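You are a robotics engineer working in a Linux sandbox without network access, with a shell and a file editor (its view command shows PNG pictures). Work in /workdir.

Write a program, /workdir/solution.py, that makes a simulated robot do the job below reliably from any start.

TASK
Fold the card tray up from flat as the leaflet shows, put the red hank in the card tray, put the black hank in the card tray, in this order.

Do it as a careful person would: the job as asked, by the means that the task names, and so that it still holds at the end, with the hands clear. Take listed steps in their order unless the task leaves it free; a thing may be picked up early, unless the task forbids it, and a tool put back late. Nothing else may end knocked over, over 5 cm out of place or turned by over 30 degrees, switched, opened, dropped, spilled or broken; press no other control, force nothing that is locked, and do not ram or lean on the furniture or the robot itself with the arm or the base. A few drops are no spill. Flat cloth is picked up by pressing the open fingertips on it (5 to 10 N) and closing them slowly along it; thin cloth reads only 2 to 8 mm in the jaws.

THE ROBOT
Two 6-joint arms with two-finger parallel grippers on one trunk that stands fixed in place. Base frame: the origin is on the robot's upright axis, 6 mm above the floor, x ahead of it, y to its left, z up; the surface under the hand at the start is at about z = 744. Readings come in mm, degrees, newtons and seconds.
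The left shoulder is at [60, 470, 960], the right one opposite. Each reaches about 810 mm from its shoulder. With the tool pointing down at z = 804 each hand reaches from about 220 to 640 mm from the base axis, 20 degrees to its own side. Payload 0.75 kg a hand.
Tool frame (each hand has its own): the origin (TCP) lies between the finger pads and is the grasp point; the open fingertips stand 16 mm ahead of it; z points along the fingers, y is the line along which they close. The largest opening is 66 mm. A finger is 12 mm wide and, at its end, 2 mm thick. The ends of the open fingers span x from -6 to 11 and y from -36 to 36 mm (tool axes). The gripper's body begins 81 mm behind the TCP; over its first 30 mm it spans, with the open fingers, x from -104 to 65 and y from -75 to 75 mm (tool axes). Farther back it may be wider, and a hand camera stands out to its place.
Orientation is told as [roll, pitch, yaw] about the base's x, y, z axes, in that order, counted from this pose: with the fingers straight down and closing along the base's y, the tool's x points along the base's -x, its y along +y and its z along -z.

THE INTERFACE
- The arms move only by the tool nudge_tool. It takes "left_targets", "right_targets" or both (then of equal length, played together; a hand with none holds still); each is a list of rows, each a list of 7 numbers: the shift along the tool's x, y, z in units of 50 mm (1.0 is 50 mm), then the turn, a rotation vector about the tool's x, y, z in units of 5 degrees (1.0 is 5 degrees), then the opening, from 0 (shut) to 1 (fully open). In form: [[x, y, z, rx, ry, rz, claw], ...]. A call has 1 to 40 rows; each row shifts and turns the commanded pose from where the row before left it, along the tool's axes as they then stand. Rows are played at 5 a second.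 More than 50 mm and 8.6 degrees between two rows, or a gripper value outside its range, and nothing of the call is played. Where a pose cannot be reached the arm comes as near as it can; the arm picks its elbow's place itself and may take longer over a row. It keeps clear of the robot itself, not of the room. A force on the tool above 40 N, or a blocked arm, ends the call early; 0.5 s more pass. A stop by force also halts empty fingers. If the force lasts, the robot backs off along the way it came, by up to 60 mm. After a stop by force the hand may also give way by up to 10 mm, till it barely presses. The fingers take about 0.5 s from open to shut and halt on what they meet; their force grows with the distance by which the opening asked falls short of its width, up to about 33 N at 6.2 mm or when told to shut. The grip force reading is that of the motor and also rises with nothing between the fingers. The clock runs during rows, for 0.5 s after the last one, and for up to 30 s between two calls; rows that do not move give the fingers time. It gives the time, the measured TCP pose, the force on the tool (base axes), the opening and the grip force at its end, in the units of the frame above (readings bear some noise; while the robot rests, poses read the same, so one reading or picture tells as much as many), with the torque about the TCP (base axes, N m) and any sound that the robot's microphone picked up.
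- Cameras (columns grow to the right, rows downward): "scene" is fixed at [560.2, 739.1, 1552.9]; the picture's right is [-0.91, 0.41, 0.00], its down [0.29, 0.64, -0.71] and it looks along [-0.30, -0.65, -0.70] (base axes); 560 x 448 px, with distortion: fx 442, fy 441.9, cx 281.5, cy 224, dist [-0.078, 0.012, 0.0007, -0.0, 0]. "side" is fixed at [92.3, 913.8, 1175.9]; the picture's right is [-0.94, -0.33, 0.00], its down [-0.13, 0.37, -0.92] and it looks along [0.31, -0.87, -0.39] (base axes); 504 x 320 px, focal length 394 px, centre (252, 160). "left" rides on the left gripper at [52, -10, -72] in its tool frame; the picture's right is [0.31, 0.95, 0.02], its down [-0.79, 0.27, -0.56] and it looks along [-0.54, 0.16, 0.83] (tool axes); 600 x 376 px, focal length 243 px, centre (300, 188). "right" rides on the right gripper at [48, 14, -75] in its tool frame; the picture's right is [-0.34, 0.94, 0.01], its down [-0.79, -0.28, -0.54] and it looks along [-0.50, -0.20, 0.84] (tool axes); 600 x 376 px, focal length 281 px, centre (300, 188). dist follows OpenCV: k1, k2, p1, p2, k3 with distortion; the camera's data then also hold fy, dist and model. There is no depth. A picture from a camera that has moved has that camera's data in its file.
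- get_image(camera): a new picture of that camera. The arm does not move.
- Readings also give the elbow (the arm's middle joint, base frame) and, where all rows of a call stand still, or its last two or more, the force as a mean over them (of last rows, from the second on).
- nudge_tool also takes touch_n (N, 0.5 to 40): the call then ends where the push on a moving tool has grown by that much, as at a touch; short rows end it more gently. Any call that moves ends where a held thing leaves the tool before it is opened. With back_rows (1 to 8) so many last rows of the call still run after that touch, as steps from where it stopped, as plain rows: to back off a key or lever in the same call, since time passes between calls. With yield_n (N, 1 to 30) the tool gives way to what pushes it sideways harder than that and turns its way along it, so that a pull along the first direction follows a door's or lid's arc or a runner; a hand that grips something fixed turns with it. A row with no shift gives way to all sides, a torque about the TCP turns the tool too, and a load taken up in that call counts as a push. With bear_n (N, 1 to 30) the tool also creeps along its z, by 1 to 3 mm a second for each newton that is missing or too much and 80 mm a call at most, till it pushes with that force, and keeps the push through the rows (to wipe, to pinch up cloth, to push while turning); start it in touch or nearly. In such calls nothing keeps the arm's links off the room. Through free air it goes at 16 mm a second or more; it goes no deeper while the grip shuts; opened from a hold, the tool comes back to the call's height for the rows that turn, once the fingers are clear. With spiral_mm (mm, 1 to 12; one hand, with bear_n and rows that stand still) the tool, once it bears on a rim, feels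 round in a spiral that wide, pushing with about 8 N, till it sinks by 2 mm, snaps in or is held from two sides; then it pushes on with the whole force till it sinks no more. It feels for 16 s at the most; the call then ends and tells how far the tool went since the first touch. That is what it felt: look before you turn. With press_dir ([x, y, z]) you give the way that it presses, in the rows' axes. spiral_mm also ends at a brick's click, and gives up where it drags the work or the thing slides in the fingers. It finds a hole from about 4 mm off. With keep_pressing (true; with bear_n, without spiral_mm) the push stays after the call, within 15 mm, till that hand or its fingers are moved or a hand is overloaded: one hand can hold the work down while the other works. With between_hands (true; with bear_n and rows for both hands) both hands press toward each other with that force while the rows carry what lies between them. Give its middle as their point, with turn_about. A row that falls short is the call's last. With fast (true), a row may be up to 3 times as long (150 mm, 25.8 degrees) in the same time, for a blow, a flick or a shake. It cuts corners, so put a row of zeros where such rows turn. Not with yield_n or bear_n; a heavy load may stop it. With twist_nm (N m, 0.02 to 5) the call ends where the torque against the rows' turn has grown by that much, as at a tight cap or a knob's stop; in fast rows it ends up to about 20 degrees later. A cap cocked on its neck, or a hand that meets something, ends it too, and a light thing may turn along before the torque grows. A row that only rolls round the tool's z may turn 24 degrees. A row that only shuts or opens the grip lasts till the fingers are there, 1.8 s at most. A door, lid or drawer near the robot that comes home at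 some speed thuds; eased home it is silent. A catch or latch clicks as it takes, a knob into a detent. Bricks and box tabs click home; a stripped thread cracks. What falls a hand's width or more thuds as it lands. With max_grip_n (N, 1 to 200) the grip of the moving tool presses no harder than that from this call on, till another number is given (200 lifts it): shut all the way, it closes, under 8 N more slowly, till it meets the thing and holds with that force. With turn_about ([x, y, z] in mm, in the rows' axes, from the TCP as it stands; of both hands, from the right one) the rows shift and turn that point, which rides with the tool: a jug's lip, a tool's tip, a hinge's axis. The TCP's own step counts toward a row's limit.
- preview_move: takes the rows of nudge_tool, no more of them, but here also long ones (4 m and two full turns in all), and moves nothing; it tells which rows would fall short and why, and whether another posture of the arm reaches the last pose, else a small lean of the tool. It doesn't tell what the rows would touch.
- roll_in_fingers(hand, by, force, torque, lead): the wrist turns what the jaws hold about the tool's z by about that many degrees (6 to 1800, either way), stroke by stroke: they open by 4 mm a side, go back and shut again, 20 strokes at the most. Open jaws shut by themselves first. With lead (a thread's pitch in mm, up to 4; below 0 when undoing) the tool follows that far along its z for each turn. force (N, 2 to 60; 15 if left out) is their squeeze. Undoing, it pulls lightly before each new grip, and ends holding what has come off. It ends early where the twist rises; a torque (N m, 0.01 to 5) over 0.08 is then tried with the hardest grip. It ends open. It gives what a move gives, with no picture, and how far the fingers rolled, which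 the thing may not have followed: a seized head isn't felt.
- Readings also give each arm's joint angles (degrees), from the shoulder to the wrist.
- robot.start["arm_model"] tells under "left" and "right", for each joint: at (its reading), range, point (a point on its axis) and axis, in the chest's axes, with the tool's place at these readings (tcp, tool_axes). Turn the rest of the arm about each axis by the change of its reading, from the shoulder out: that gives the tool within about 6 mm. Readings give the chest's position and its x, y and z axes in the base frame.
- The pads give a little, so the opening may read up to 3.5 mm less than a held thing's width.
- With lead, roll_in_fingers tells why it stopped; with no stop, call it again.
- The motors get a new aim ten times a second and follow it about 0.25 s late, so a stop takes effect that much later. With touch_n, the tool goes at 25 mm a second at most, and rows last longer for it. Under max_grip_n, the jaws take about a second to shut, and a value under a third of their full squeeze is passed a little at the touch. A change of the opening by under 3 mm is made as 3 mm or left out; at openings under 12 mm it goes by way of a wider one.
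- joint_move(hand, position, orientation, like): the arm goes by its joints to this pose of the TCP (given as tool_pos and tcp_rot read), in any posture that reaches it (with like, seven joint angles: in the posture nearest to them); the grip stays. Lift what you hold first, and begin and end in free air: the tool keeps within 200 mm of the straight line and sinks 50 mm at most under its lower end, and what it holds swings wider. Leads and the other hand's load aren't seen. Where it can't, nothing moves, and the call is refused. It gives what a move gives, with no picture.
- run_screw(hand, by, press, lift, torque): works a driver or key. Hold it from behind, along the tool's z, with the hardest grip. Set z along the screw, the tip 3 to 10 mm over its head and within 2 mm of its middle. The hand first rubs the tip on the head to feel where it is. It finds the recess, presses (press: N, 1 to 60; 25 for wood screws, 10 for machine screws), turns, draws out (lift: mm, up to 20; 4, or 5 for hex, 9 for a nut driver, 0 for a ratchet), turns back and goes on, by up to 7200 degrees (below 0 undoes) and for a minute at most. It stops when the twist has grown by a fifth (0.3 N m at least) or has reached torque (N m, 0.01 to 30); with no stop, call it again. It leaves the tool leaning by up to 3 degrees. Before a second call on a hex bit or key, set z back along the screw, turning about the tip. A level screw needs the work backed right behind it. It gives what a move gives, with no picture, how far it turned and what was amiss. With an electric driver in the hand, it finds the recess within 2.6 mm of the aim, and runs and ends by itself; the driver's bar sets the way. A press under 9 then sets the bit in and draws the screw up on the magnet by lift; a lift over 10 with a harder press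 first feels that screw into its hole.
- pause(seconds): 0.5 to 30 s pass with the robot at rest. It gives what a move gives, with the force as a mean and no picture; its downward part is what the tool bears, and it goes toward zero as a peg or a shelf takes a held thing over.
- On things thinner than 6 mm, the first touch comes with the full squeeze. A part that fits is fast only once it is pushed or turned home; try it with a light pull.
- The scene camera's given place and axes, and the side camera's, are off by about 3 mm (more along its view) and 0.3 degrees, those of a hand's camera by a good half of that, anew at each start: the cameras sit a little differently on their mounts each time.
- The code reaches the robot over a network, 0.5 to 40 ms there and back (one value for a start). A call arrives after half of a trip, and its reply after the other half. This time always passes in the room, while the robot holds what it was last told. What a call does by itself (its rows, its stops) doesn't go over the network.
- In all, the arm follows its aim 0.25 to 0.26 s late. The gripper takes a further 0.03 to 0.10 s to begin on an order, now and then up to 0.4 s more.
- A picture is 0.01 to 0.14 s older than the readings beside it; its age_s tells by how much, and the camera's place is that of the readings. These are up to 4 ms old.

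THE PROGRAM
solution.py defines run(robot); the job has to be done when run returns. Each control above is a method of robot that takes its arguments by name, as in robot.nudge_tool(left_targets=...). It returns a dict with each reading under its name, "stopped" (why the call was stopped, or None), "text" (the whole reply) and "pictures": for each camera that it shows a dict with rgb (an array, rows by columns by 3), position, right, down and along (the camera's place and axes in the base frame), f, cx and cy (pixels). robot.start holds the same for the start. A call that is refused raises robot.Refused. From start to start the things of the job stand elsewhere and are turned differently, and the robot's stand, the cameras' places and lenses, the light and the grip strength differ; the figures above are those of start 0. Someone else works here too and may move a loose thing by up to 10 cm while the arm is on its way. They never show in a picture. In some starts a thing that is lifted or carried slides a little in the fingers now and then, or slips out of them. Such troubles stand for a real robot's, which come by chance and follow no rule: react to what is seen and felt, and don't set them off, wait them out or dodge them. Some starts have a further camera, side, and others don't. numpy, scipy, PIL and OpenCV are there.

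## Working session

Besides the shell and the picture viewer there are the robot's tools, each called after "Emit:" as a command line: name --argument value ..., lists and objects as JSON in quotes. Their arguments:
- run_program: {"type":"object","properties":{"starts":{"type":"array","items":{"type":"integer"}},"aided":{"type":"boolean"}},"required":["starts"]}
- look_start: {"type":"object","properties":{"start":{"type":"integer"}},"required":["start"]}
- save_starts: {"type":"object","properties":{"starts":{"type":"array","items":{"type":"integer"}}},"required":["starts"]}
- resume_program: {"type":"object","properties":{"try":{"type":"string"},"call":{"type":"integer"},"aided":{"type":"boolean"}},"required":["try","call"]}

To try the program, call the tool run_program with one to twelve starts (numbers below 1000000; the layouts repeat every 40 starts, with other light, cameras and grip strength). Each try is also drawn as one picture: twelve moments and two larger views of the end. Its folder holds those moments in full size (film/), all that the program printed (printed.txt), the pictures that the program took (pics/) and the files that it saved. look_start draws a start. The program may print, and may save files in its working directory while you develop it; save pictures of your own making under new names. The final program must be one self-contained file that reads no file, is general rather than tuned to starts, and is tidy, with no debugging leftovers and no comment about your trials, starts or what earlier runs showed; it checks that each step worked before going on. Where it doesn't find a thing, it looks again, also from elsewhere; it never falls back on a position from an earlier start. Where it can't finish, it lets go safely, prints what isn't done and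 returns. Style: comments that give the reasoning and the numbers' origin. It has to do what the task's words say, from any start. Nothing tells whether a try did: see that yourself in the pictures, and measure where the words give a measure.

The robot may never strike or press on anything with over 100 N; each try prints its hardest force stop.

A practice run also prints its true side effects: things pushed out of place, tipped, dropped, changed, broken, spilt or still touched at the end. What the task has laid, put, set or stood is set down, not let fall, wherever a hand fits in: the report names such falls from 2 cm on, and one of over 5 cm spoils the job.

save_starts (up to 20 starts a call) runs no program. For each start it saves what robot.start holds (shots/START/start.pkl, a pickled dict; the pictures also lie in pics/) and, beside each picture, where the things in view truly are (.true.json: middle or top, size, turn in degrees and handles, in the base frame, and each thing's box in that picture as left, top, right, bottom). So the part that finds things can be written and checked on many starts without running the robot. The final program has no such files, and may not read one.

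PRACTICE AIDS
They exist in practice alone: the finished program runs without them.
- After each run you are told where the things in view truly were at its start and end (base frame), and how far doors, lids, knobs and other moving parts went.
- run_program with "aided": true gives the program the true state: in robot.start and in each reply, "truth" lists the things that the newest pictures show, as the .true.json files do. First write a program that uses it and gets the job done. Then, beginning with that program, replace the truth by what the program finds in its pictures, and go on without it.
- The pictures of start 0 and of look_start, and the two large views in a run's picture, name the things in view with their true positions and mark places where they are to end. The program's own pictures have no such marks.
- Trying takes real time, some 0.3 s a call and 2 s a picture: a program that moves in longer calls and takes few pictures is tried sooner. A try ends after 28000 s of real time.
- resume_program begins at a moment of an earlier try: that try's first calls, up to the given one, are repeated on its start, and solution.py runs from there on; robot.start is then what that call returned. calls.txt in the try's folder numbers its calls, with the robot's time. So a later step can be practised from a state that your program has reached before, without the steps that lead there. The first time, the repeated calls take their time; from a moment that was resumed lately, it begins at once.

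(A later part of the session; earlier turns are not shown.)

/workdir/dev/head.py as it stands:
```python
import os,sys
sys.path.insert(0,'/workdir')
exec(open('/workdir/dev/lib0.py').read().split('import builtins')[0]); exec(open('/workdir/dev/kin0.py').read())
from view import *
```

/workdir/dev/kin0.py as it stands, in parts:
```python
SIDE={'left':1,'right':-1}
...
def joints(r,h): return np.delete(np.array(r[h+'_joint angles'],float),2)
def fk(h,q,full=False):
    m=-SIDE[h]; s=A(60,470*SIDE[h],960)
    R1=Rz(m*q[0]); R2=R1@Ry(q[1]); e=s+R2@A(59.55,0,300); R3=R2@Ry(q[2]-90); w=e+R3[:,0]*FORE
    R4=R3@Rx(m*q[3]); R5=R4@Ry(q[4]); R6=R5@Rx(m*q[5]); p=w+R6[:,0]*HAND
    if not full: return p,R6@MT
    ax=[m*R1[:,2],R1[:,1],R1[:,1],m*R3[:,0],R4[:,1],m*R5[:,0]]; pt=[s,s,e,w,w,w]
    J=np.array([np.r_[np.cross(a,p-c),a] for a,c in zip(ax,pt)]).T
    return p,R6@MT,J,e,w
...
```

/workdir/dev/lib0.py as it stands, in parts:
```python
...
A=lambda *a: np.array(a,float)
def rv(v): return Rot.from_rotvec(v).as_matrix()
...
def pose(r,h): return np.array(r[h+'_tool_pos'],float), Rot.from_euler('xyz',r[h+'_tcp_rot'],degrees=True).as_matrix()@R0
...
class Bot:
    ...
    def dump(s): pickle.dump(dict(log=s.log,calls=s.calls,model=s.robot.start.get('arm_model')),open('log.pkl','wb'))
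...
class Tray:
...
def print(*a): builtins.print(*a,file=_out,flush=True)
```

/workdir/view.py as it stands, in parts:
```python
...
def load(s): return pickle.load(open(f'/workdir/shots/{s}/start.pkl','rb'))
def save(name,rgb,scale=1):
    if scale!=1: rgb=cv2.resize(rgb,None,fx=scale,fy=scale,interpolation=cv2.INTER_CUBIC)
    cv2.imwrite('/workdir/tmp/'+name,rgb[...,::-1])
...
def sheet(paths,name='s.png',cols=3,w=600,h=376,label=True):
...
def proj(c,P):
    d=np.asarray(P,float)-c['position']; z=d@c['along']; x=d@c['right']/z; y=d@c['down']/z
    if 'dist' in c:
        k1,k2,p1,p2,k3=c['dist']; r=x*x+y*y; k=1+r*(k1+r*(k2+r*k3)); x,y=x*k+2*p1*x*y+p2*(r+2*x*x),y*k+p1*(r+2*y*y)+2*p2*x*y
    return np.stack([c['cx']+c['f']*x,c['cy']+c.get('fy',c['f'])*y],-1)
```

View /workdir/tmp/s.png

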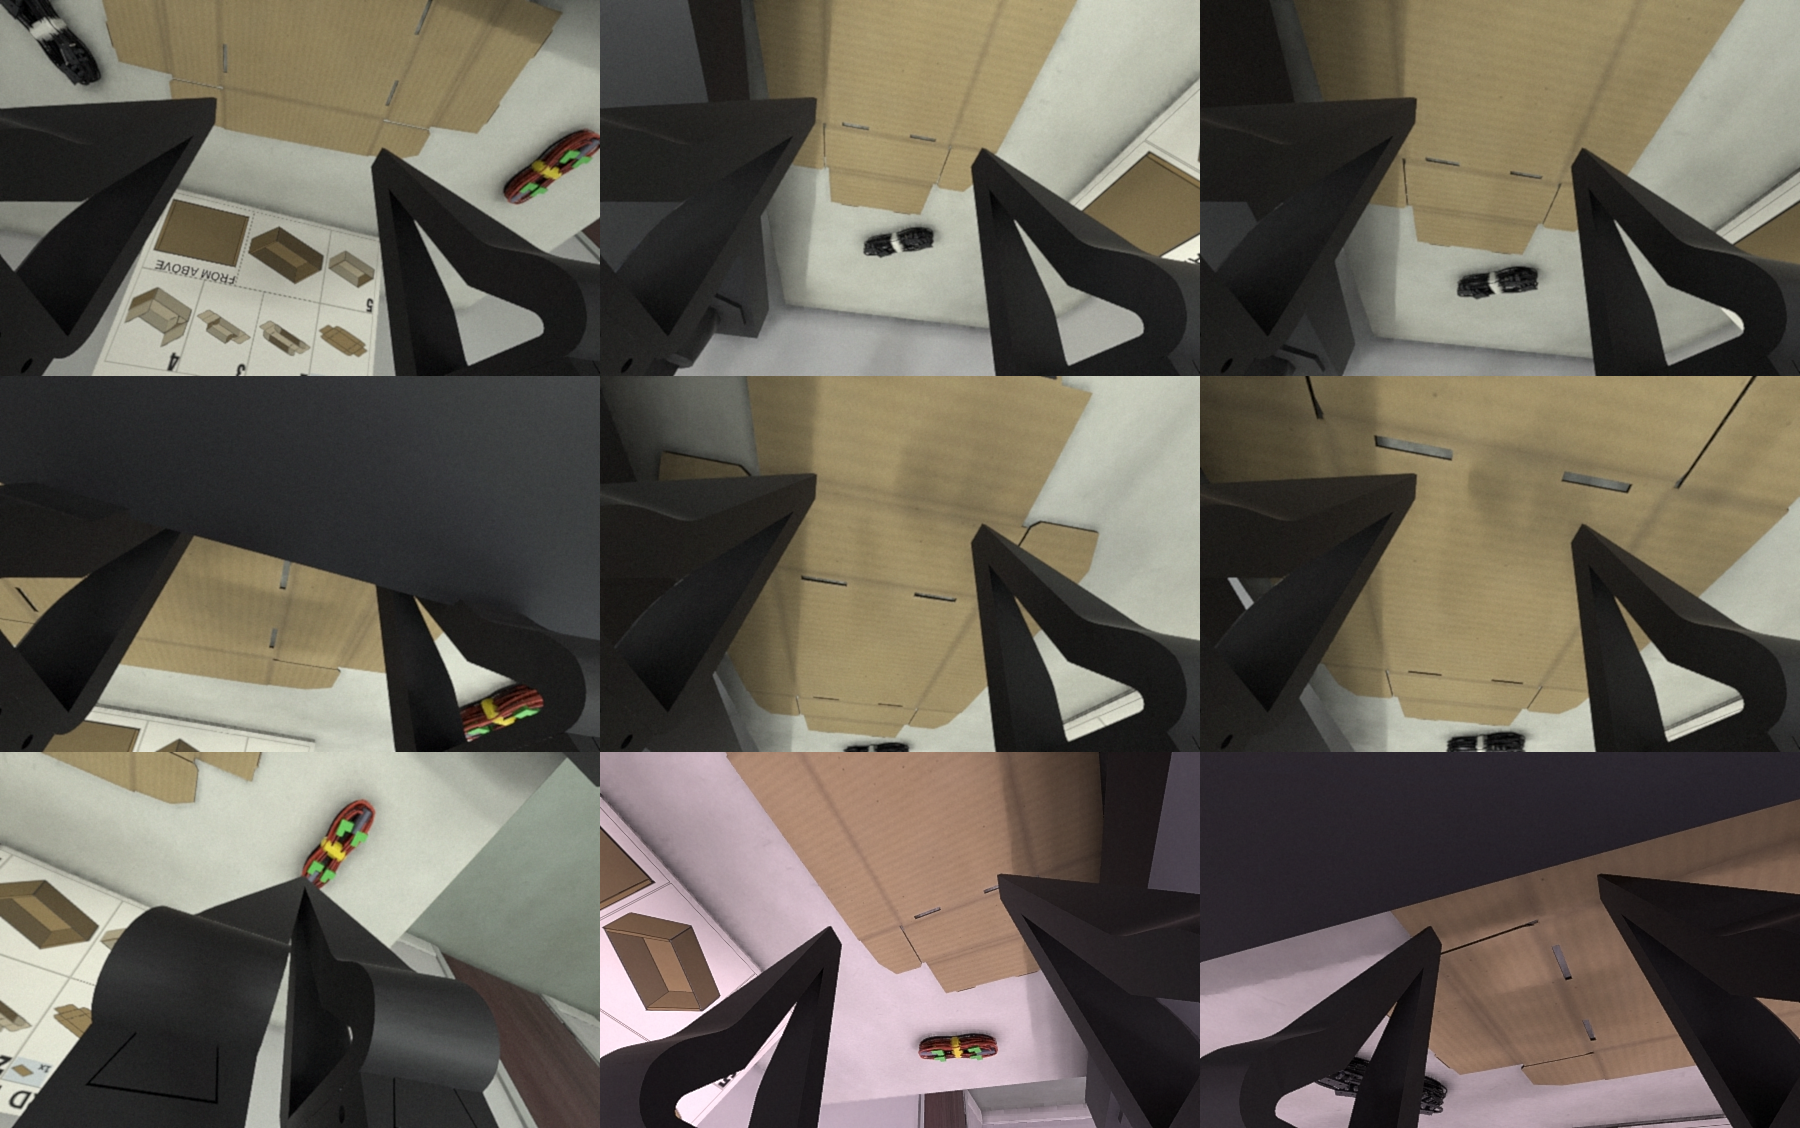

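```bash
cd /workdir && cat > dev/vis0.py <<'E'
import cv2
from scipy.ndimage import map_coordinates
from scipy.optimize import least_squares
def outline(L,W,H,E):
    l,w=L/2,W/2; e0=l-3.4; top=l+H+6.8; end=top+H-3.4
    q=[(w+H,e0),(w+H-2,e0),(w+H-4,e0+E-26),(w+H-16,e0+E),(w+7,e0+E),(w+3,e0+E-5),(w+3,l+H),(w-2.5,l+H),(w-2.5,top),(w-3.5,end),(.37*W,end),(.37*W,end+3),(.18*W,end+3),(.18*W,end)]
    q=np.array(q); h=np.r_[q,q[::-1]*[-1,1]]; o=np.r_[h,-h]
    sl=[np.array([(.17*W,l-8.8),(.17*W,l-4.8),(.38*W,l-4.8),(.38*W,l-8.8)])[::a*b]*[a,b] for a in(1,-1) for b in(1,-1)]
    return o,sl
def chroma(rgb,s=0.7):
    f=cv2.GaussianBlur(rgb.astype(np.float32),(0,0),s)
    return np.log(f[...,0]+6)-np.log(f[...,2]+6), f.mean(2)
def moved(c,w,t,about):
    R=rv(np.radians(w)); d=dict(c); d['position']=about+R@(c['position']-about)+t
    for k in('right','down','along'): d[k]=R@c[k]
    return d
def rectify(c,t,z=3,k=2,X=(-170,170),Y=(-280,280),img=None):
    x,y=np.meshgrid(np.arange(X[1],X[0],-1/k),np.arange(Y[1],Y[0],-1/k),indexing='ij')
    P=t.o+np.stack([x,y,np.full_like(x,z)],-1)@t.R.T
    uv=proj(c,P).astype(np.float32); uv[(P-c['position'])@c['along']<10]=-9
    return cv2.remap(c['rgb'] if img is None else img,uv[...,0],uv[...,1],cv2.INTER_LINEAR)
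def samples(polys,step=4):
    P=[];N=[]
    for o in polys:
        for a,b in zip(o,np.roll(o,-1,0)):
            d=b-a; n=np.linalg.norm(d)
            if n<8: continue
            for s in np.linspace(3,n-3,max(1,int(n/step))): P.append(a+d*s/n); N.append(d/n)
    return np.array(P),np.array(N)
def fitcam(c,t,dims,tcp,x0=None,verbose=False,prior=(4,8)):
    u,v=chroma(c['rgb']); ok=v>55
    thr,_=cv2.threshold(np.clip((u[ok]+0.5)*128,0,255).astype(np.uint8),0,255,cv2.THRESH_OTSU); thr=thr/128-0.5
    hi=np.median(u[ok&(u>thr)]); lo=np.median(u[ok&(u<thr)])
    S=np.clip((u-(hi+lo)/2)/(hi-lo)*2,-1,1)*np.clip((v-45)/15,0,1)
    o,sl=outline(*dims); P,D=samples([o]); Ps,Ds=samples(sl)
    x=np.zeros(6) if x0 is None else x0.copy()
    for it,(rng,win) in enumerate([(40,8),(30,6),(20,5),(12,4),(8,3),(5,3),(3,2),(3,2)]):
        cc=moved(c,x[:3],x[3:],tcp)
        Pp,Dp=(P,D) if it<5 else (np.r_[P,Ps],np.r_[D,Ds])
        out=np.c_[Dp[:,1],-Dp[:,0]]; cl=t.l(cc['position'])
        z=np.where(((cl[:2]-Pp)*out).sum(1)>0,2.0,3)
        Pw=t.o+np.c_[Pp,z]@t.R.T; Dw=np.c_[Dp,0*z]@t.R.T; Ow=np.c_[out,0*z]@t.R.T
        a=proj(cc,Pw); d=proj(cc,Pw+Dw)-a; n=np.c_[d[:,1],-d[:,0]]; n/=np.linalg.norm(n,axis=1)[:,None]; n*=np.sign(((proj(cc,Pw+Ow)-a)*n).sum(1))[:,None]
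        k=np.arange(-rng-win,rng+win+.1,.5); q=a[:,None]+k[None,:,None]*n[:,None]
        pr=map_coordinates(S,[q[...,1],q[...,0]],order=1); cs=np.c_[np.zeros(len(a)),np.cumsum(pr,1)]; w=2*win
        i=np.arange(w,len(k)-w); ins=(cs[:,i]-cs[:,i-w])/w; outs=-(cs[:,i+1+w]-cs[:,i+1])/w
        sc=ins+outs-0.3*np.abs(k[i])/rng; j=sc.argmax(1); r=np.arange(len(a))
        good=(ins[r,j]>.3)&(outs[r,j]>.3)&(j>0)&(j<len(i)-1)&((Pw-cc['position'])@cc['along']>20)
        jj=np.clip(j,1,len(i)-2); s0=ins+outs; den=s0[r,jj-1]-2*s0[r,jj]+s0[r,jj+1]
        off=k[i][j]+.5*np.clip(.5*(s0[r,jj-1]-s0[r,jj+1])/np.minimum(den,-1e-6),-1,1)
        tg=(a+off[:,None]*n)[good]; Pg=Pw[good]; ng=n[good]
        if good.sum()<10: return None
        f=lambda x:np.r_[((proj(moved(c,x[:3],x[3:],tcp),Pg)-tg)*ng).sum(1),x[:3]/prior[0]*rng/3,x[3:]/prior[1]*rng/3]
        res=least_squares(f,x,loss='cauchy',f_scale=max(1,rng/4)); x=res.x
    e=res.fun[:-6]
    return x,good.sum(),np.median(np.abs(e)),np.sqrt(np.diag(np.linalg.inv(res.jac.T@res.jac))),(Pg,tg,ng)
E
cat > /tmp/a.py <<'E'
exec(open('/workdir/dev/head.py').read()); exec(open('/workdir/dev/vis0.py').read())
for run in ('018_start7','018_start47','018_start0'):
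    D=pickle.load(open(f'/workdir/runs/{run}/log.pkl','rb'))['log']
    t=Tray(D[-1]['T']); print(run,t.L,t.W,t.H)
    out=[]
    for i,d in enumerate(D):
        h=d['cam']
        if h not in SIDE: continue
        p,R=pose(d['r'],h)
        r=fitcam(d['pic'],t,(t.L,t.W,t.H,.47*t.W),p)
        if r is None: continue
        x,n,e,sd,m=r; out.append((i,h,x,n,e,sd,m))
        if run=='018_start7': print(i,h[0],joints(d['r'],h).round(),'rot(tool)',R.T@x[:3],'d',x[3:],n,round(e,2),sd[3:].max().round(1))
    pickle.dump(out,open(f'/workdir/tmp/{run}.fit','wb'))
E
python3 /tmp/a.py
```

```text
018_start7 227.0 153.0 62.39390995922599
2 l [60. 30. 57.  0. 93. 59.] rot(tool) [ 1.4 -1.3 -0.6] d [-0.5 -4.2  1. ] 189 0.26 1.8
3 l [ 60.  31.  67.  -0.  82. -30.] rot(tool) [-1.7 -1.8 -1. ] d [-3.  -8.9  2.9] 138 0.31 2.2
4 l [ 59.  35.  75.  -0.  70. -30.] rot(tool) [-1.8 -1.2 -1.3] d [-5.2 -9.9  5.3] 119 0.25 2.2
5 l [59. 35. 75. -0. 70. 60.] rot(tool) [ 1.4 -0.6 -0.7] d [ 2.4 -6.2  1.3] 123 0.15 0.8
6 l [ 68.  19. 119.  -1.  43.  68.] rot(tool) [ 1.2 -1.2 -0.7] d [ -0.9 -10.3  -0.2] 53 0.08 5.0
7 l [74. 61. 39. -1. 81. 74.] rot(tool) [ 1.6 -0.7 -0.7] d [-1.8 -6.4  2.8] 138 0.21 1.1
8 l [ 46.  30. 100.  -0.  52.  46.] rot(tool) [ 2.7 -4.3  2.1] d [-2.8  1.5 -2.3] 61 0.15 3.3
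9 l [ 46.  16. 124.  -0.  40. -44.] rot(tool) [-1.5 -1.4 -0.5] d [  0.7 -10.1   2.3] 209 0.34 0.3
10 l [ 54.  28. 106.  -0.  46. -36.] rot(tool) [-1.4 -1.9 -0.7] d [-2.1 -6.9  1.5] 136 0.36 1.8
11 l [ 50.  41.  64.   9.  70. -46.] rot(tool) [-2.2 -1.3 -0.9] d [-2.1 -7.4  3.3] 131 0.27 2.0
12 l [ 62.  41.  69.   4.  64. -28.] rot(tool) [-0.7 -3.3 -0.1] d [ 0.8 -0.1  2.6] 110 0.16 1.7
13 l [ 62.  39.  76.   6.  64. -24.] rot(tool) [-1.9 -1.7 -1.8] d [-6.5 -9.9  3.8] 109 0.24 1.8
14 l [ 47.  -3. 133.   6.  37.  31.] rot(tool) [ 1.  -1.6 -0.6] d [ 3.7 -7.3  1.6] 121 0.22 1.4
15 l [ 44.  25. 104.  18.  35. -32.] rot(tool) [-1.1 -1.1 -1. ] d [  1.6 -11.2   4.9] 111 0.22 7.0
16 l [ 60.  20. 111.  20.  48. -47.] rot(tool) [-0.4 -0.5  1.1] d [ 7.2 -8.4  8. ] 68 0.14 5.3
17 l [ 52.   4. 135.  22.  26.  45.] rot(tool) [ 1.3 -1.9 -0.3] d [-1.3 -7.4  0.6] 137 0.37 0.4
18 l [ 47.  17. 116.   0.  41.  68.] rot(tool) [ 0.7 -1.3 -1.1] d [ 1.4 -7.5  0. ] 88 0.27 1.3
19 l [ 40.  17. 111.   0.  51. -22.] rot(tool) [-0.8 -1.9 -0.6] d [ 2.4 -7.6  0.7] 175 0.24 0.6
20 l [ 49.  30.  96.  11.  36. -70.] rot(tool) [-2.4 -0.2 -1. ] d [-4.2 -5.1  8.2] 121 0.24 1.9
21 l [ 50.  12. 121.  -0.  45. -17.] rot(tool) [-0.6 -2.2 -0.5] d [  3.4 -10.4   0.1] 179 0.24 0.6
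22 l [ 31.  15. 115.  25.  50.  16.] rot(tool) [ 0.7 -2.  -0.1] d [ 3.  -2.6 -2.1] 109 0.42 1.2
23 l [ 58.  10. 128.  10.  36. -10.] rot(tool) [-0.6 -2.1 -0.4] d [ -0.6 -10.7   2.6] 168 0.2 0.4
24 l [57. 47. 61.  3. 70.  3.] rot(tool) [-0.1 -2.4 -0.6] d [ 1.5 -7.7  0.1] 121 0.22 1.6
25 l [ 22. -12. 111.   2.  81.  33.] rot(tool) [-1.4 -2.6 -1.1] d [ -0.  -13.    3.4] 69 0.18 6.9
26 l [ 22. -12. 112.   2.  81.  33.] rot(tool) [-1.1 -2.4 -1. ] d [  0.2 -10.9   2.5] 72 0.16 6.6
27 r [ 63.  50.  32.   0.  98. -26.] rot(tool) [ 4.8 -0.4  0. ] d [ -0.4   6.4 -10.3] 136 0.15 3.1
28 r [ 64.  51.  47.   0.  83. -27.] rot(tool) [ 4.8 -0.  -0.8] d [-0.3  6.6 -7.3] 124 0.15 2.4
29 r [63. 51. 46. -0. 83. 63.] rot(tool) [ 0.3 -4.7 -0.5] d [-3.9  8.7 -3.6] 150 0.28 0.8
30 r [ 67.  26. 106.  -0.  49.  67.] rot(tool) [-0.1 -3.6 -2.8] d [ 0.1  8.5 -3.4] 104 0.23 1.5
31 r [50. 42. 75.  0. 63. 50.] rot(tool) [-0.1 -6.1 -4.1] d [-5.8  4.5 -4. ] 66 0.13 1.7
32 r [ 48.  28. 103.   0.  50. -41.] rot(tool) [ 2.6  1.4 -2.3] d [0.7 5.1 0.4] 86 0.16 1.0
33 r [ 57.  39.  84.  -0.  56. -33.] rot(tool) [ 4.   0.4 -2.5] d [-2.6  3.2 -2.3] 90 0.19 0.8
34 r [ 48.  36.  82.  17.  63. -52.] rot(tool) [ 3.7  2.1 -2. ] d [-2.6  0.4 -5.8] 179 0.25 0.6
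35 r [65. 44. 58. -1. 72. 84.] rot(tool) [-1.3 -4.4 -1.4] d [-4.7 10.5 -2.5] 158 0.29 0.7
36 r [ 51.  33.  91.   6.  48. -23.] rot(tool) [ 3.1 -0.3 -2.8] d [-2.9  4.3 -2.4] 146 0.3 0.5
37 r [ 50.  21. 104.   6.  46.  21.] rot(tool) [ 2.7 -2.8 -2.9] d [-2.7  8.3 -4.5] 119 0.18 1.1
38 r [ 70.  32.  89.  -1.  45. -45.] rot(tool) [ 3.6  1.5 -2.4] d [-10.5   5.9  -2.1] 104 0.13 2.3
39 r [ 44.  34.  82.  18.  67. -10.] rot(tool) [ 4.1 -0.6 -1.5] d [-1.4  3.3 -7.9] 114 0.16 1.0
40 r [62. 38. 80. 13. 46. 40.] rot(tool) [ 0.3 -2.2 -3.8] d [-4.3 -2.5 -2.7] 91 0.11 7.8
41 r [ 65.  46.  55.   2.  72. -32.] rot(tool) [ 5.   1.  -0.9] d [-7.7  4.2 -2.9] 139 0.21 1.6
42 r [62. 43. 71. -2. 46. 35.] rot(tool) [-0.  -2.1 -3.3] d [-3.1  0.7 -1.3] 90 0.2 6.7
43 r [ 54.  28.  95.   3.  48. -59.] rot(tool) [ 3.2  2.2 -2.3] d [-6.2 -1.2  1.4] 127 0.21 2.4
44 r [44. 37. 78. 10. 61. 12.] rot(tool) [ 5.4 -2.5 -1.3] d [-2.7  9.2 -7.4] 81 0.34 1.8
45 r [ 72.  17. 108.  -4.  37.  38.] rot(tool) [ 0.6 -2.9 -3.7] d [-7.5  7.2 -2.3] 154 0.24 0.6
46 r [53. 39. 74.  0. 66. 15.] rot(tool) [ 4.5 -2.7 -1.2] d [-0.5  8.3 -6.9] 101 0.27 1.7
47 r [ 27.  -9. 108.   0.  81.  27.] rot(tool) [ 5.2 -5.1 -0.4] d [-5.2 16.6  2.4] 63 0.16 8.1
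48 r [ 27.  -9. 108.   0.  81.  27.] rot(tool) [ 5.2 -5.1 -0.4] d [-5.2 16.1  1.7] 64 0.16 8.1
018_start47 227.0 153.0 62.39390995922599
018_start0 203.0 144.0 56.43580423808985
```

```bash
cd /workdir && cat > /tmp/b.py <<'E'
exec(open('/workdir/dev/head.py').read()); exec(open('/workdir/dev/vis0.py').read())
np.set_printoptions(precision=2)
def grav(h,q):
    p,R,J,e,w=fk(h,q,True); s=A(60,470*SIDE[h],960)
    ms=[(0.8,(s+e)/2),(0.9,(e+w)/2),(0.9,w+R[:,2]*80)]
    pts=[s,s,e,w,w,w]; g=[]
    for j in range(6):
        g.append(sum(J[3:,j]@np.cross(c-pts[j],A(0,0,-9.81*m))/1000 for m,c in ms[[0,0,1,2,2,2][j]:]))
    return np.array(g)
def camat(d,h,x):
    q=joints(d['r'],h); p0,R0_=fk(h,q); g=d['g']
    p1,R1=fk(h,q+x[:6]+g*x[6:12]); dR=R1@R0_.T
    p,R=pose(d['r'],h); c=moved(d['pic'],np.degrees(Rot.from_matrix(dR).as_rotvec()),p1-p0,p)
    c=moved(c,R@x[12:15],R@x[15:18],c['position'])
    c=moved(c,x[18:21],x[21:24],A(60,470*SIDE[h],960))
    c=moved(c,x[24:27],A(0,0,0),p)
    return c,p1-p0,dR
for run in ('018_start7','018_start47','018_start0'):
    D=pickle.load(open(f'/workdir/runs/{run}/log.pkl','rb'))['log']; out=pickle.load(open(f'/workdir/tmp/{run}.fit','rb'))
    for h in SIDE:
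        O=[o for o in out if o[1]==h and o[3]>80 and o[4]<0.6]
        for o in O: D[o[0]]['g']=grav(h,joints(D[o[0]]['r'],h))
        print(run,h,len(O),'free',np.mean([o[4] for o in O]).round(2))
        for name,sd in [('off',[3]*6+[1e-4]*6+[.2]*3+[2]*3+[1e-4]*9),('off+sag',[3]*6+[1,1,1,5,5,5]+[.2]*3+[2]*3+[1e-4]*9),('all',[3]*6+[1,1,1,5,5,5]+[.2]*3+[2]*3+[1]*3+[4]*3+[3]*3)]:
            sd=np.array(sd)
            def f(y):
                x=y*sd
                return np.concatenate([((proj(camat(D[o[0]],h,x)[0],o[6][0])-o[6][1])*o[6][2]).sum(1) for o in O]+[y*.7])
            r=least_squares(f,np.zeros(27),loss='soft_l1',max_nfev=12); x=r.x*sd
            print('  ',name,np.median(np.abs(r.fun)).round(2),x[:6],x[7:11],x[12:18],x[18:] if name=='all' else '')
E
time python3 /tmp/b.py
```

```text
018_start7 left 20 free 0.26
   off 0.71 [ 0.71 -0.33 -0.16 -0.51 -1.36 13.28] [ 0.  0.  0. -0.] [-0.41 -0.41 11.97  3.31 10.66  3.02] 
   off+sag 0.6 [ 0.77 -1.63  0.57 -0.32 -1.07  3.65] [ 0.08 -0.16  3.1   0.34] [-0.31 -0.4   2.3   0.06  2.48  7.23] 
   all 0.34 [-0.4   0.85 -1.47 -0.36 -0.9   0.48] [-0.02  0.03 -0.21 -0.34] [-0.33 -0.24 -0.03 -1.23  1.04 -1.32] [-0.26  0.33 -0.2  -8.62 -1.28 -1.38 -0.24 -0.22  0.03]
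018_start7 right 19 free 0.21
   off 0.44 [ 1.68  0.54 -0.17 -4.1  -1.83  1.73] [ 0.  0. -0.  0.] [ 0.09 -0.09 -0.17  3.02  2.29 -0.57] 
   off+sag 0.42 [ 1.67 -0.06  0.02 -4.14 -2.07  1.55] [ 0.03  0.06 -0.29  0.63] [ 0.09  0.02 -0.    2.44  2.66  0.83] 
   all 0.34 [ 1.58  1.51 -0.32 -4.16 -1.93  1.14] [-0.04  0.07  0.2  -0.17] [ 0.04 -0.05 -0.03  2.75  1.98 -1.35] [ 0.11 -0.88  0.08 -2.62  1.35  0.41  0.53  0.27 -0.42]
018_start47 left 19 free 0.23
   off 0.95 [ 1.   -0.05 -0.43 -0.58 -1.27  7.46] [ 0.  0.  0. -0.] [-0.44 -0.23  5.82  2.1   6.3   2.4 ] 
   off+sag 0.82 [ 1.24  0.1  -0.73 -0.69 -1.29  2.07] [-0.03  0.11  3.   -1.11] [-0.15 -0.13 -0.02  0.47  1.7   1.75] 
   all 0.64 [ 0.66  0.26 -1.1  -0.72 -0.77  0.49] [-0.01  0.04  2.28 -0.77] [-0.11 -0.02 -0.02 -0.28  1.98  0.11] [-0.2   0.55 -0.07 -2.92 -0.56 -0.73 -0.19 -0.27  1.21]
018_start47 right 16 free 0.21
   off 0.42 [ 1.76  0.7  -0.32 -4.18 -1.89  1.37] [0. 0. 0. 0.] [-0.14 -0.12  0.15  0.59  2.06  2.68] 
   off+sag 0.4 [ 1.75  0.11  0.03 -4.19 -1.83  1.44] [ 0.04 -0.06  0.49  0.57] [-0.14 -0.07  0.09  0.42  2.09  4.38] 
   all 0.38 [ 1.51  1.53 -0.53 -4.05 -1.7   1.3 ] [-0.03  0.01  0.26 -0.5 ] [-0.17 -0.06 -0.01  0.24  1.68  0.66] [ 0.09 -0.59  0.17 -2.51  0.56 -1.63  0.33 -0.07 -0.1 ]
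018_start0 left 14 free 0.22
   off 0.51 [-1.1  -0.57  0.26  2.16  0.8  -0.21] [-0. -0. -0.  0.] [ 0.13  0.04  0.01 -3.22  0.6   1.98] 
   off+sag 0.53 [-1.09  0.22  0.22  2.11  0.9   0.19] [-0.04 -0.09 -0.59  0.1 ] [ 0.05 -0.14  0.43 -2.47  0.54  0.05] 
   all 0.32 [-0.1  -2.29  1.27  2.11  1.15 -0.59] [ 0.06 -0.14 -0.28 -0.17] [-0.07 -0.15 -0.06 -2.42 -0.4   0.27] [ 0.76  0.21  0.4   6.58  1.03 -3.82 -0.41  0.49  0.74]
018_start0 right 16 free 0.19
   off 0.64 [ 1.35 -0.04  0.44 -2.54 -1.94  1.69] [ 0. -0.  0. -0.] [ 0.1  -0.14  0.73  0.86  1.64 -1.01] 
   off+sag 0.63 [ 1.43 -0.53  0.17 -2.68 -2.17  2.69] [ 0.01  0.21  0.74 -0.45] [-0.   -0.04  0.01  0.18  0.68  0.1 ] 
   all 0.4 [ 1.02 -0.12 -0.11 -2.57 -1.42  1.47] [-0.   -0.02  1.13 -0.21] [-0.01 -0.03  0.    0.15  0.6  -0.1 ] [-0.31  0.19  0.12 -3.36  0.71 -0.05  0.24 -0.05 -0.89]
real	0m29.109s
user	0m41.022s
sys	0m0.477s
```

```bash
cd /workdir && cat > /tmp/c.py <<'E'
exec(open('/workdir/dev/head.py').read()); exec(open('/workdir/dev/vis0.py').read())
ims=[]
for run in ('018_start7','018_start0'):
    D=pickle.load(open(f'/workdir/runs/{run}/log.pkl','rb'))['log']; out=pickle.load(open(f'/workdir/tmp/{run}.fit','rb'))
    t=Tray(D[-1]['T']); k=5; acc=0; ws=0
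    X=(0,150);Y=(85,250)
    x,y=np.meshgrid(np.arange(X[1],X[0],-1/k),np.arange(Y[0],Y[1],1/k),indexing='ij')
    for o in out:
        if o[3]<110 or o[4]>.35 or o[5][3:].max()>2: continue
        d=D[o[0]]; c=moved(d['pic'],o[2][:3],o[2][3:],pose(d['r'],o[1])[0])
        u,v=chroma(c['rgb']); dark=cv2.dilate(cv2.morphologyEx((v<55).astype(np.uint8),cv2.MORPH_OPEN,np.ones((7,7))),np.ones((11,11)))
        card=np.median(c['rgb'][(u>np.percentile(u[v>55],85))&(v>55)],0)
        for a in(1,-1):
            for b in(1,-1):
                P=t.o+np.stack([a*x,b*y,np.full_like(x,3)],-1)@t.R.T; uv=proj(c,P).astype(np.float32); dd=P-c['position']; z=dd@c['along']; uv[z<20]=-9
                im=cv2.remap(c['rgb'],uv[...,0],uv[...,1],cv2.INTER_LINEAR)/card*A(170,140,95); w=cv2.remap((1-dark).astype(np.float32),uv[...,0],uv[...,1],cv2.INTER_NEAREST)*(abs(dd[...,2])/np.maximum(z,20)**3*1e4)**2
                acc=acc+im*w[...,None]; ws=ws+w
    im=np.clip(acc/(ws[...,None]+1e-9),0,255).astype(np.uint8)
    ol,sl=outline(t.L,t.W,t.H,.47*t.W)
    for p in [ol]+sl: cv2.polylines(im,[np.round(np.c_[(p[:,1]-Y[0])*k,(X[1]-p[:,0])*k]).astype(np.int32)],True,(0,0,255),1)
    ims.append(im); print(t.L,t.W,t.H)
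save('s.png',np.hstack(ims))
E
time python3 /tmp/c.py
```

```text
227.0 153.0 62.39390995922599
203.0 144.0 56.43580423808985
real	0m7.199s
user	0m7.096s
sys	0m0.535s
```

View /workdir/tmp/s.png

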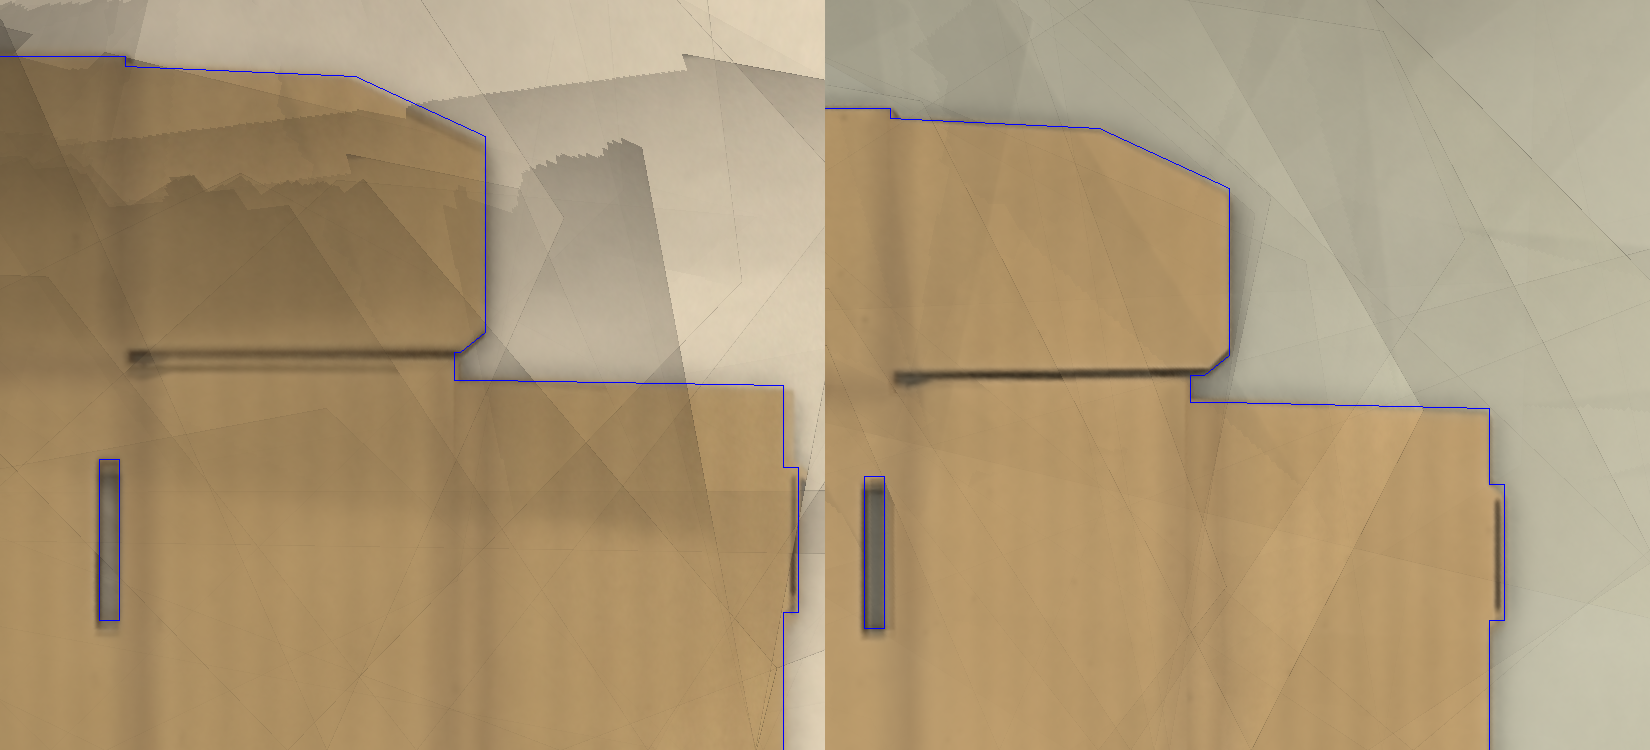

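```bash
cd /workdir
cat > /tmp/d.py <<'E'
exec(open('/workdir/dev/head.py').read()); exec(open('/workdir/dev/vis0.py').read())
np.set_printoptions(precision=2)
def finger(g,s,gap):
    x0,x1,zt,yi,th,fx0,fx1,fi,fo,ox0,ox1=g; d=30
    return np.array([(x0,s*(gap/2+yi),zt),(x1,s*(gap/2+yi),zt),(x0,s*(gap/2+yi+th),zt),(x1,s*(gap/2+yi+th),zt),
      (x0-fx0,s*(gap/2+yi+fi),zt-d),(x1+fx1,s*(gap/2+yi+fi),zt-d),(x0-ox0,s*(gap/2+yi+th+fo),zt-d),(x1+ox1,s*(gap/2+yi+th+fo),zt-d)])
g=A(-2.5,7.5,16,1,1,10.3,10.3,1.6,14,10.3,10.3)
V=[]
for s in list(range(42))+[47,64,69,80]:
    r=load(s)
    for h in SIDE:
        c=dict(r['pictures'][h]); p,R=pose(r,h); c['position']=R.T@(np.array(c['position'])-p)
        for k in('right','down','along'): c[k]=R.T@np.array(c[k])
        V.append((c,r[h+'_finger_gap'],h))
ims=[]
for c,gap,h in V[:12]:
    for s in(1,-1):
        F=finger(g,s,66); uv=proj(c,F); m=uv[:4].mean(0).round().astype(int); k=5
        im=cv2.resize((255*(cv2.getRectSubPix(c['rgb'],(61,61),(float(m[0]),float(m[1]+15)))/255.)**.5).astype(np.uint8),None,fx=k,fy=k,interpolation=cv2.INTER_CUBIC)
        q=((uv-m-[0,15]+30.5)*k).astype(np.int32); cv2.polylines(im,[cv2.convexHull(q)],True,(255,0,0),1); ims.append(im)
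sheet(ims[:18],cols=6,w=305,h=305)
print([round(v[1],1) for v in V][:30]); print(np.array([v[0]['position'] for v in V[:12]]), [round(v[0]['f']) for v in V[:24]], sum('dist' in v[0] for v in V))
pickle.dump(V,open('/workdir/tmp/fing.pkl','wb'))
E
time python3 /tmp/d.py
```

```text
[65.9, 65.9, 66.1, 66.1, 65.9, 65.9, 66.0, 66.0, 66.0, 66.0, 66.0, 66.0, 66.0, 66.0, 66.0, 66.0, 66.0, 66.0, 66.0, 66.0, 66.1, 66.1, 66.0, 66.0, 66.0, 66.0, 66.0, 66.0, 66.0, 66.0]
[[ 53.8  -10.06 -72.35]
 [ 47.56  13.27 -75.98]
 [ 53.78 -13.35 -72.16]
 [ 50.83  16.12 -75.32]
 [ 56.48 -12.16 -74.09]
 [ 53.23  14.87 -74.93]
 [ 55.71 -11.82 -73.85]
 [ 43.28   9.86 -70.57]
 [ 47.9  -10.87 -69.98]
 [ 48.6   13.27 -70.89]
 [ 51.72 -15.78 -71.79]
 [ 49.33   6.95 -73.68]] [243, 281, 258, 282, 277, 275, 296, 239, 297, 258, 294, 294, 284, 283, 252, 269, 249, 278, 255, 239, 278, 247, 265, 273] 0
real	0m1.284s
user	0m0.602s
sys	0m0.485s
```

View /workdir/tmp/s.png

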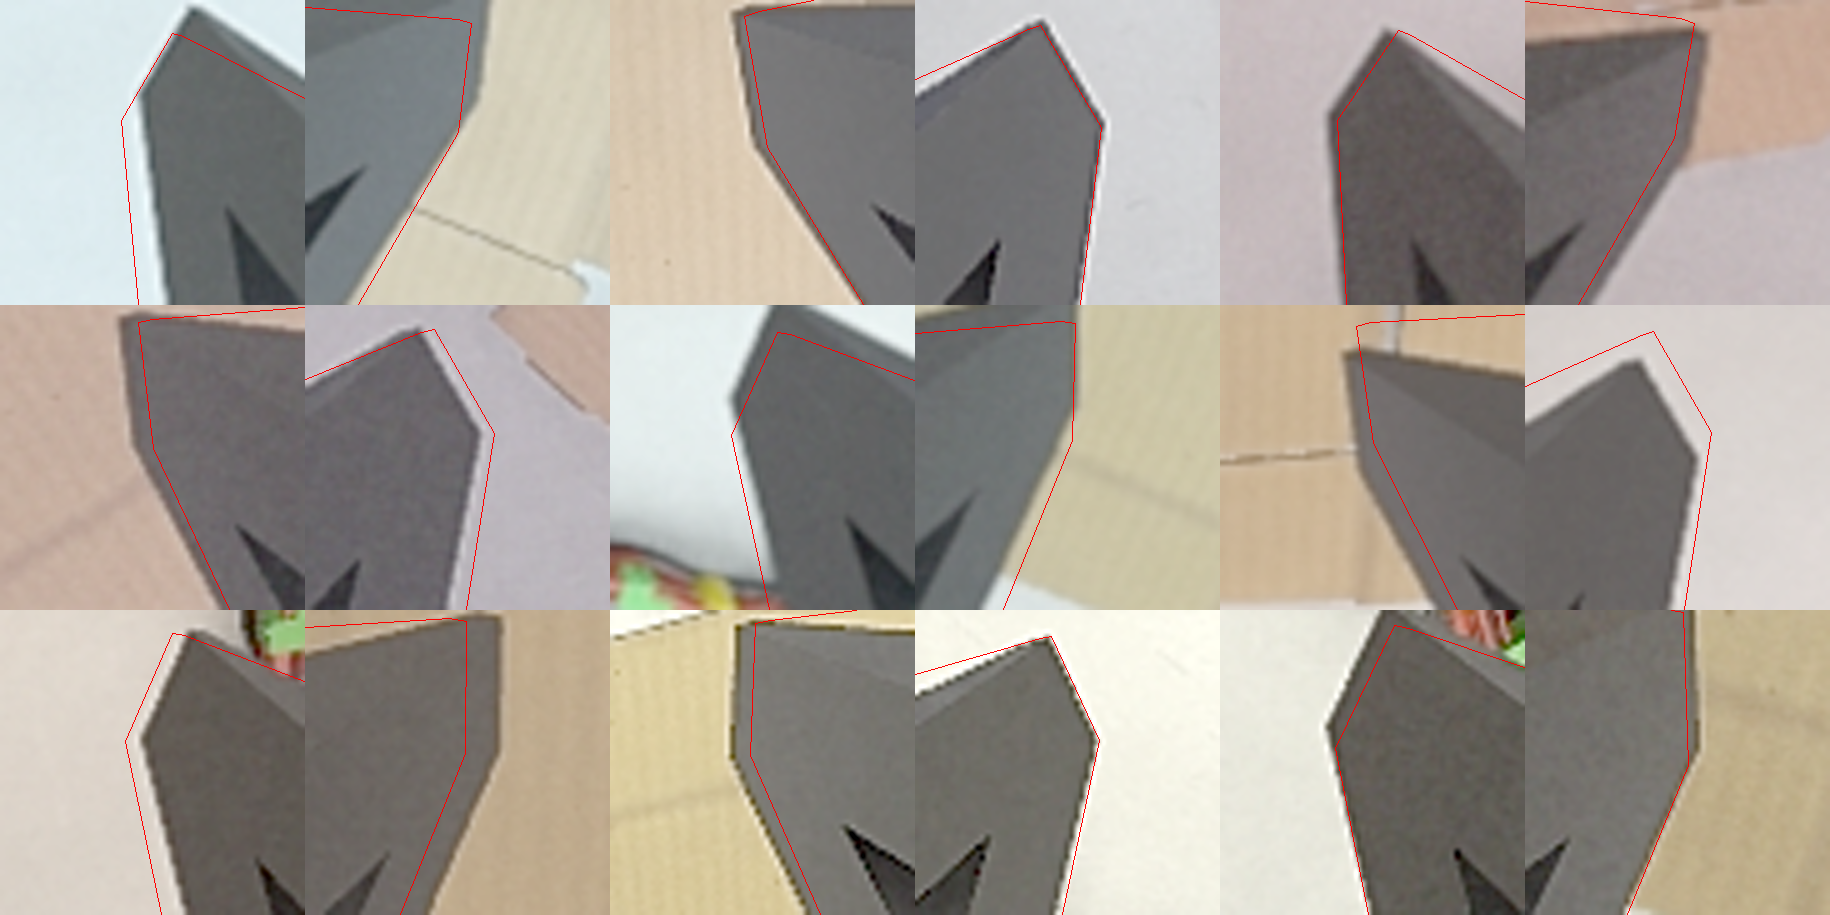

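```bash
cd /workdir && cat > /tmp/d.py <<'E'
exec(open('/workdir/dev/head.py').read()); exec(open('/workdir/dev/vis0.py').read())
np.set_printoptions(precision=2)
V=pickle.load(open('/workdir/tmp/fing.pkl','rb'))
def pts(g):
    x0,x1,zt,yi,th,fx0,fi,ox1,fo=g; P=[];D=[];C=[]
    for s in(1,-1):
        for a,b,t in[((x1,yi+th,zt),(x1+ox1,yi+th+fo,zt-20),np.linspace(.15,1,8)),((x0,yi,zt),(x1,yi,zt),np.linspace(.2,.8,5)),((x0,yi,zt),(x0-fx0,yi+fi,zt-20),np.linspace(.15,1,8))]:
            a=A(*a)*[1,s,1]; b=A(*b)*[1,s,1]
            for u in t: P.append(a+u*(b-a)); D.append(b-a); C.append(A(5,s*38,0))
    return np.array(P),np.array(D),np.array(C)
g=A(-2.5,7.5,16,34,.5,6.9,1.1,6.9,9.3)
T=np.zeros((len(V),3))
def at(c,t): return dict(c,position=c['position']+t)
for it,rng in enumerate((14,8,3,2)):
    M=[]
    P,D,C=pts(g)
    for i,(c,_,_) in enumerate(V):
        cc=at(c,T[i]); v=cv2.GaussianBlur(c['rgb'].astype(np.float32).mean(2),(0,0),.7)
        a=proj(cc,P); d=proj(cc,P+.01*D)-a; n=np.c_[d[:,1],-d[:,0]]; n/=np.linalg.norm(n,axis=1)[:,None]; n*=np.sign(((a-proj(cc,C))*n).sum(1))[:,None]
        k=np.arange(-rng-1,rng+1.01,.25); q=a[:,None]+k[None,:,None]*n[:,None]; pr=map_coordinates(v,[q[...,1],q[...,0]],order=3)
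        gr=pr[:,8:]-pr[:,:-8]; j=gr.argmax(1); ok=gr.max(1)>25; tg=a+k[4:-4][j][:,None]*n; M.append((tg,n,ok))
    for rep in range(6):
        rows=[];res=[]
        P=pts(g)[0]; dP=[pts(g+np.eye(9)[j]*.01)[0] for j in range(9)]
        for i,(c,_,_) in enumerate(V):
            tg,n,ok=M[i]; f=lambda t,P=P:np.r_[(((proj(at(c,t),P)-tg)*n).sum(1)*ok)/.3,t/2]
            r=least_squares(f,T[i],loss='cauchy',f_scale=2); T[i]=r.x
            w=1/np.sqrt(1+(r.fun/2)**2); w[-3:]=1
            Jt=np.array([(f(r.x+np.eye(3)[j]*.01)-r.fun)/.01 for j in range(3)]).T*w[:,None]; Jg=np.array([(f(r.x,p)-r.fun)/.01 for p in dP]).T*w[:,None]
            Q=np.eye(len(w))-Jt@np.linalg.pinv(Jt); rows.append(Q@Jg); res.append(Q@(r.fun*w))
        J=np.vstack(rows); e=np.concatenate(res); g=g-np.linalg.solve(J.T@J+np.eye(9)*.1,J.T@e)
    print(g,np.median(abs(e))*.3,T.mean(0),T.std(0),np.sqrt(np.diag(np.linalg.inv(J.T@J))))
print(np.array([[t@v[0][k] for k in('right','down','along')] for t,v in zip(T,V)]).std(0))
E
time python3 /tmp/d.py
```

```text
[-0.19  9.67 13.58 32.39  1.2   7.28  1.97  3.95  8.91] 0.16353072018123463 [0.   0.66 0.  ] [2.11 1.05 1.83] [0.61 0.51 1.01 0.37 0.16 0.05 0.02 0.06 0.21]
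[ 1.48 10.58 10.68 31.28  2.5   7.15  1.96  4.05  8.58] 0.12311960201493888 [ 0.    0.64 -0.  ] [1.99 1.12 1.94] [0.79 0.65 1.31 0.49 0.1  0.04 0.02 0.04 0.12]
[ 1.44 10.54 10.78 31.32  2.48  7.15  1.96  4.05  8.59] 0.09053292040148256 [ 0.    0.64 -0.  ] [1.99 1.11 1.95] [0.79 0.65 1.32 0.49 0.1  0.04 0.02 0.04 0.12]
[ 1.44 10.54 10.77 31.31  2.48  7.17  1.97  4.05  8.61] 0.06212599769337149 [ 0.    0.64 -0.  ] [1.99 1.11 1.95] [0.79 0.65 1.32 0.49 0.1  0.04 0.02 0.04 0.12]
[1.09 1.86 2.15]
real	0m6.300s
user	0m6.421s
sys	0m0.072s
```

```bash
cd /workdir && cat >> /tmp/d.py <<'E'
for h in SIDE:
    I=[i for i,v in enumerate(V) if v[2]==h]; print(h,T[I].mean(0),T[I].std(0),np.mean([V[i][0]['position'] for i in I],0),np.std([V[i][0]['position'] for i in I],0))
    X=np.array([np.r_[T[i],V[i][0]['position'],V[i][0]['f'],V[i][0]['along'][:2]] for i in I]); print(np.corrcoef(X.T)[:3])
for i in (0,1,80,81,90,91,2,3,82,83,14,15,84,85): print(i//2,T[i],V[i][0]['position'])
E
time python3 /tmp/d.py | tail -23
```

```text
[1.09 1.86 2.15]
left [-1.21  1.11 -0.71] [1.66 1.05 1.79] [ 51.7  -13.28 -72.09] [3.19 3.25 1.8 ]
[[ 1.   -0.16 -0.54 -0.06 -0.09  0.14  0.05  0.08  0.14]
 [-0.16  1.    0.06  0.06 -0.08 -0.09 -0.07 -0.01 -0.31]
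 [-0.54  0.06  1.   -0.12  0.18 -0.19  0.24  0.14 -0.09]]
right [1.21 0.16 0.71] [1.5  0.96 1.84] [ 49.05  12.27 -73.78] [3.23 3.1  1.88]
[[ 1.    0.18 -0.53 -0.07  0.11  0.19  0.17 -0.31  0.2 ]
 [ 0.18  1.   -0.38  0.04  0.02  0.26  0.   -0.05 -0.04]
 [-0.53 -0.38  1.   -0.09  0.11 -0.06  0.03  0.27  0.12]]
0 [-2.61  0.07  0.36] [ 53.8  -10.06 -72.35]
0 [ 0.5  -0.65  0.34] [ 47.56  13.27 -75.98]
40 [ 0.26  0.06 -1.39] [ 46.8  -11.12 -68.97]
40 [-1.21 -0.35  3.41] [ 54.36  13.22 -76.13]
45 [-1.86 -0.66 -2.82] [ 46.82 -13.2  -70.8 ]
45 [ 2.27 -0.15  1.  ] [ 47.22  12.58 -70.91]
1 [ 1.54  0.38 -1.23] [ 53.78 -13.35 -72.16]
1 [-0.37 -0.15  1.43] [ 50.83  16.12 -75.32]
41 [ 0.66  1.35 -0.03] [ 51.62  -8.75 -73.09]
41 [ 4.08  0.36 -0.9 ] [ 48.54  16.04 -71.28]
7 [-1.24  2.53 -0.61] [ 51.13 -11.9  -74.  ]
7 [3.58 0.72 0.01] [ 50.88  13.38 -75.73]
42 [-1.46  2.43 -0.42] [ 55.24  -8.97 -69.53]
42 [0.74 0.96 3.29] [ 46.01  13.85 -72.52]
real	0m6.480s
user	0m6.535s
sys	0m0.090s
```

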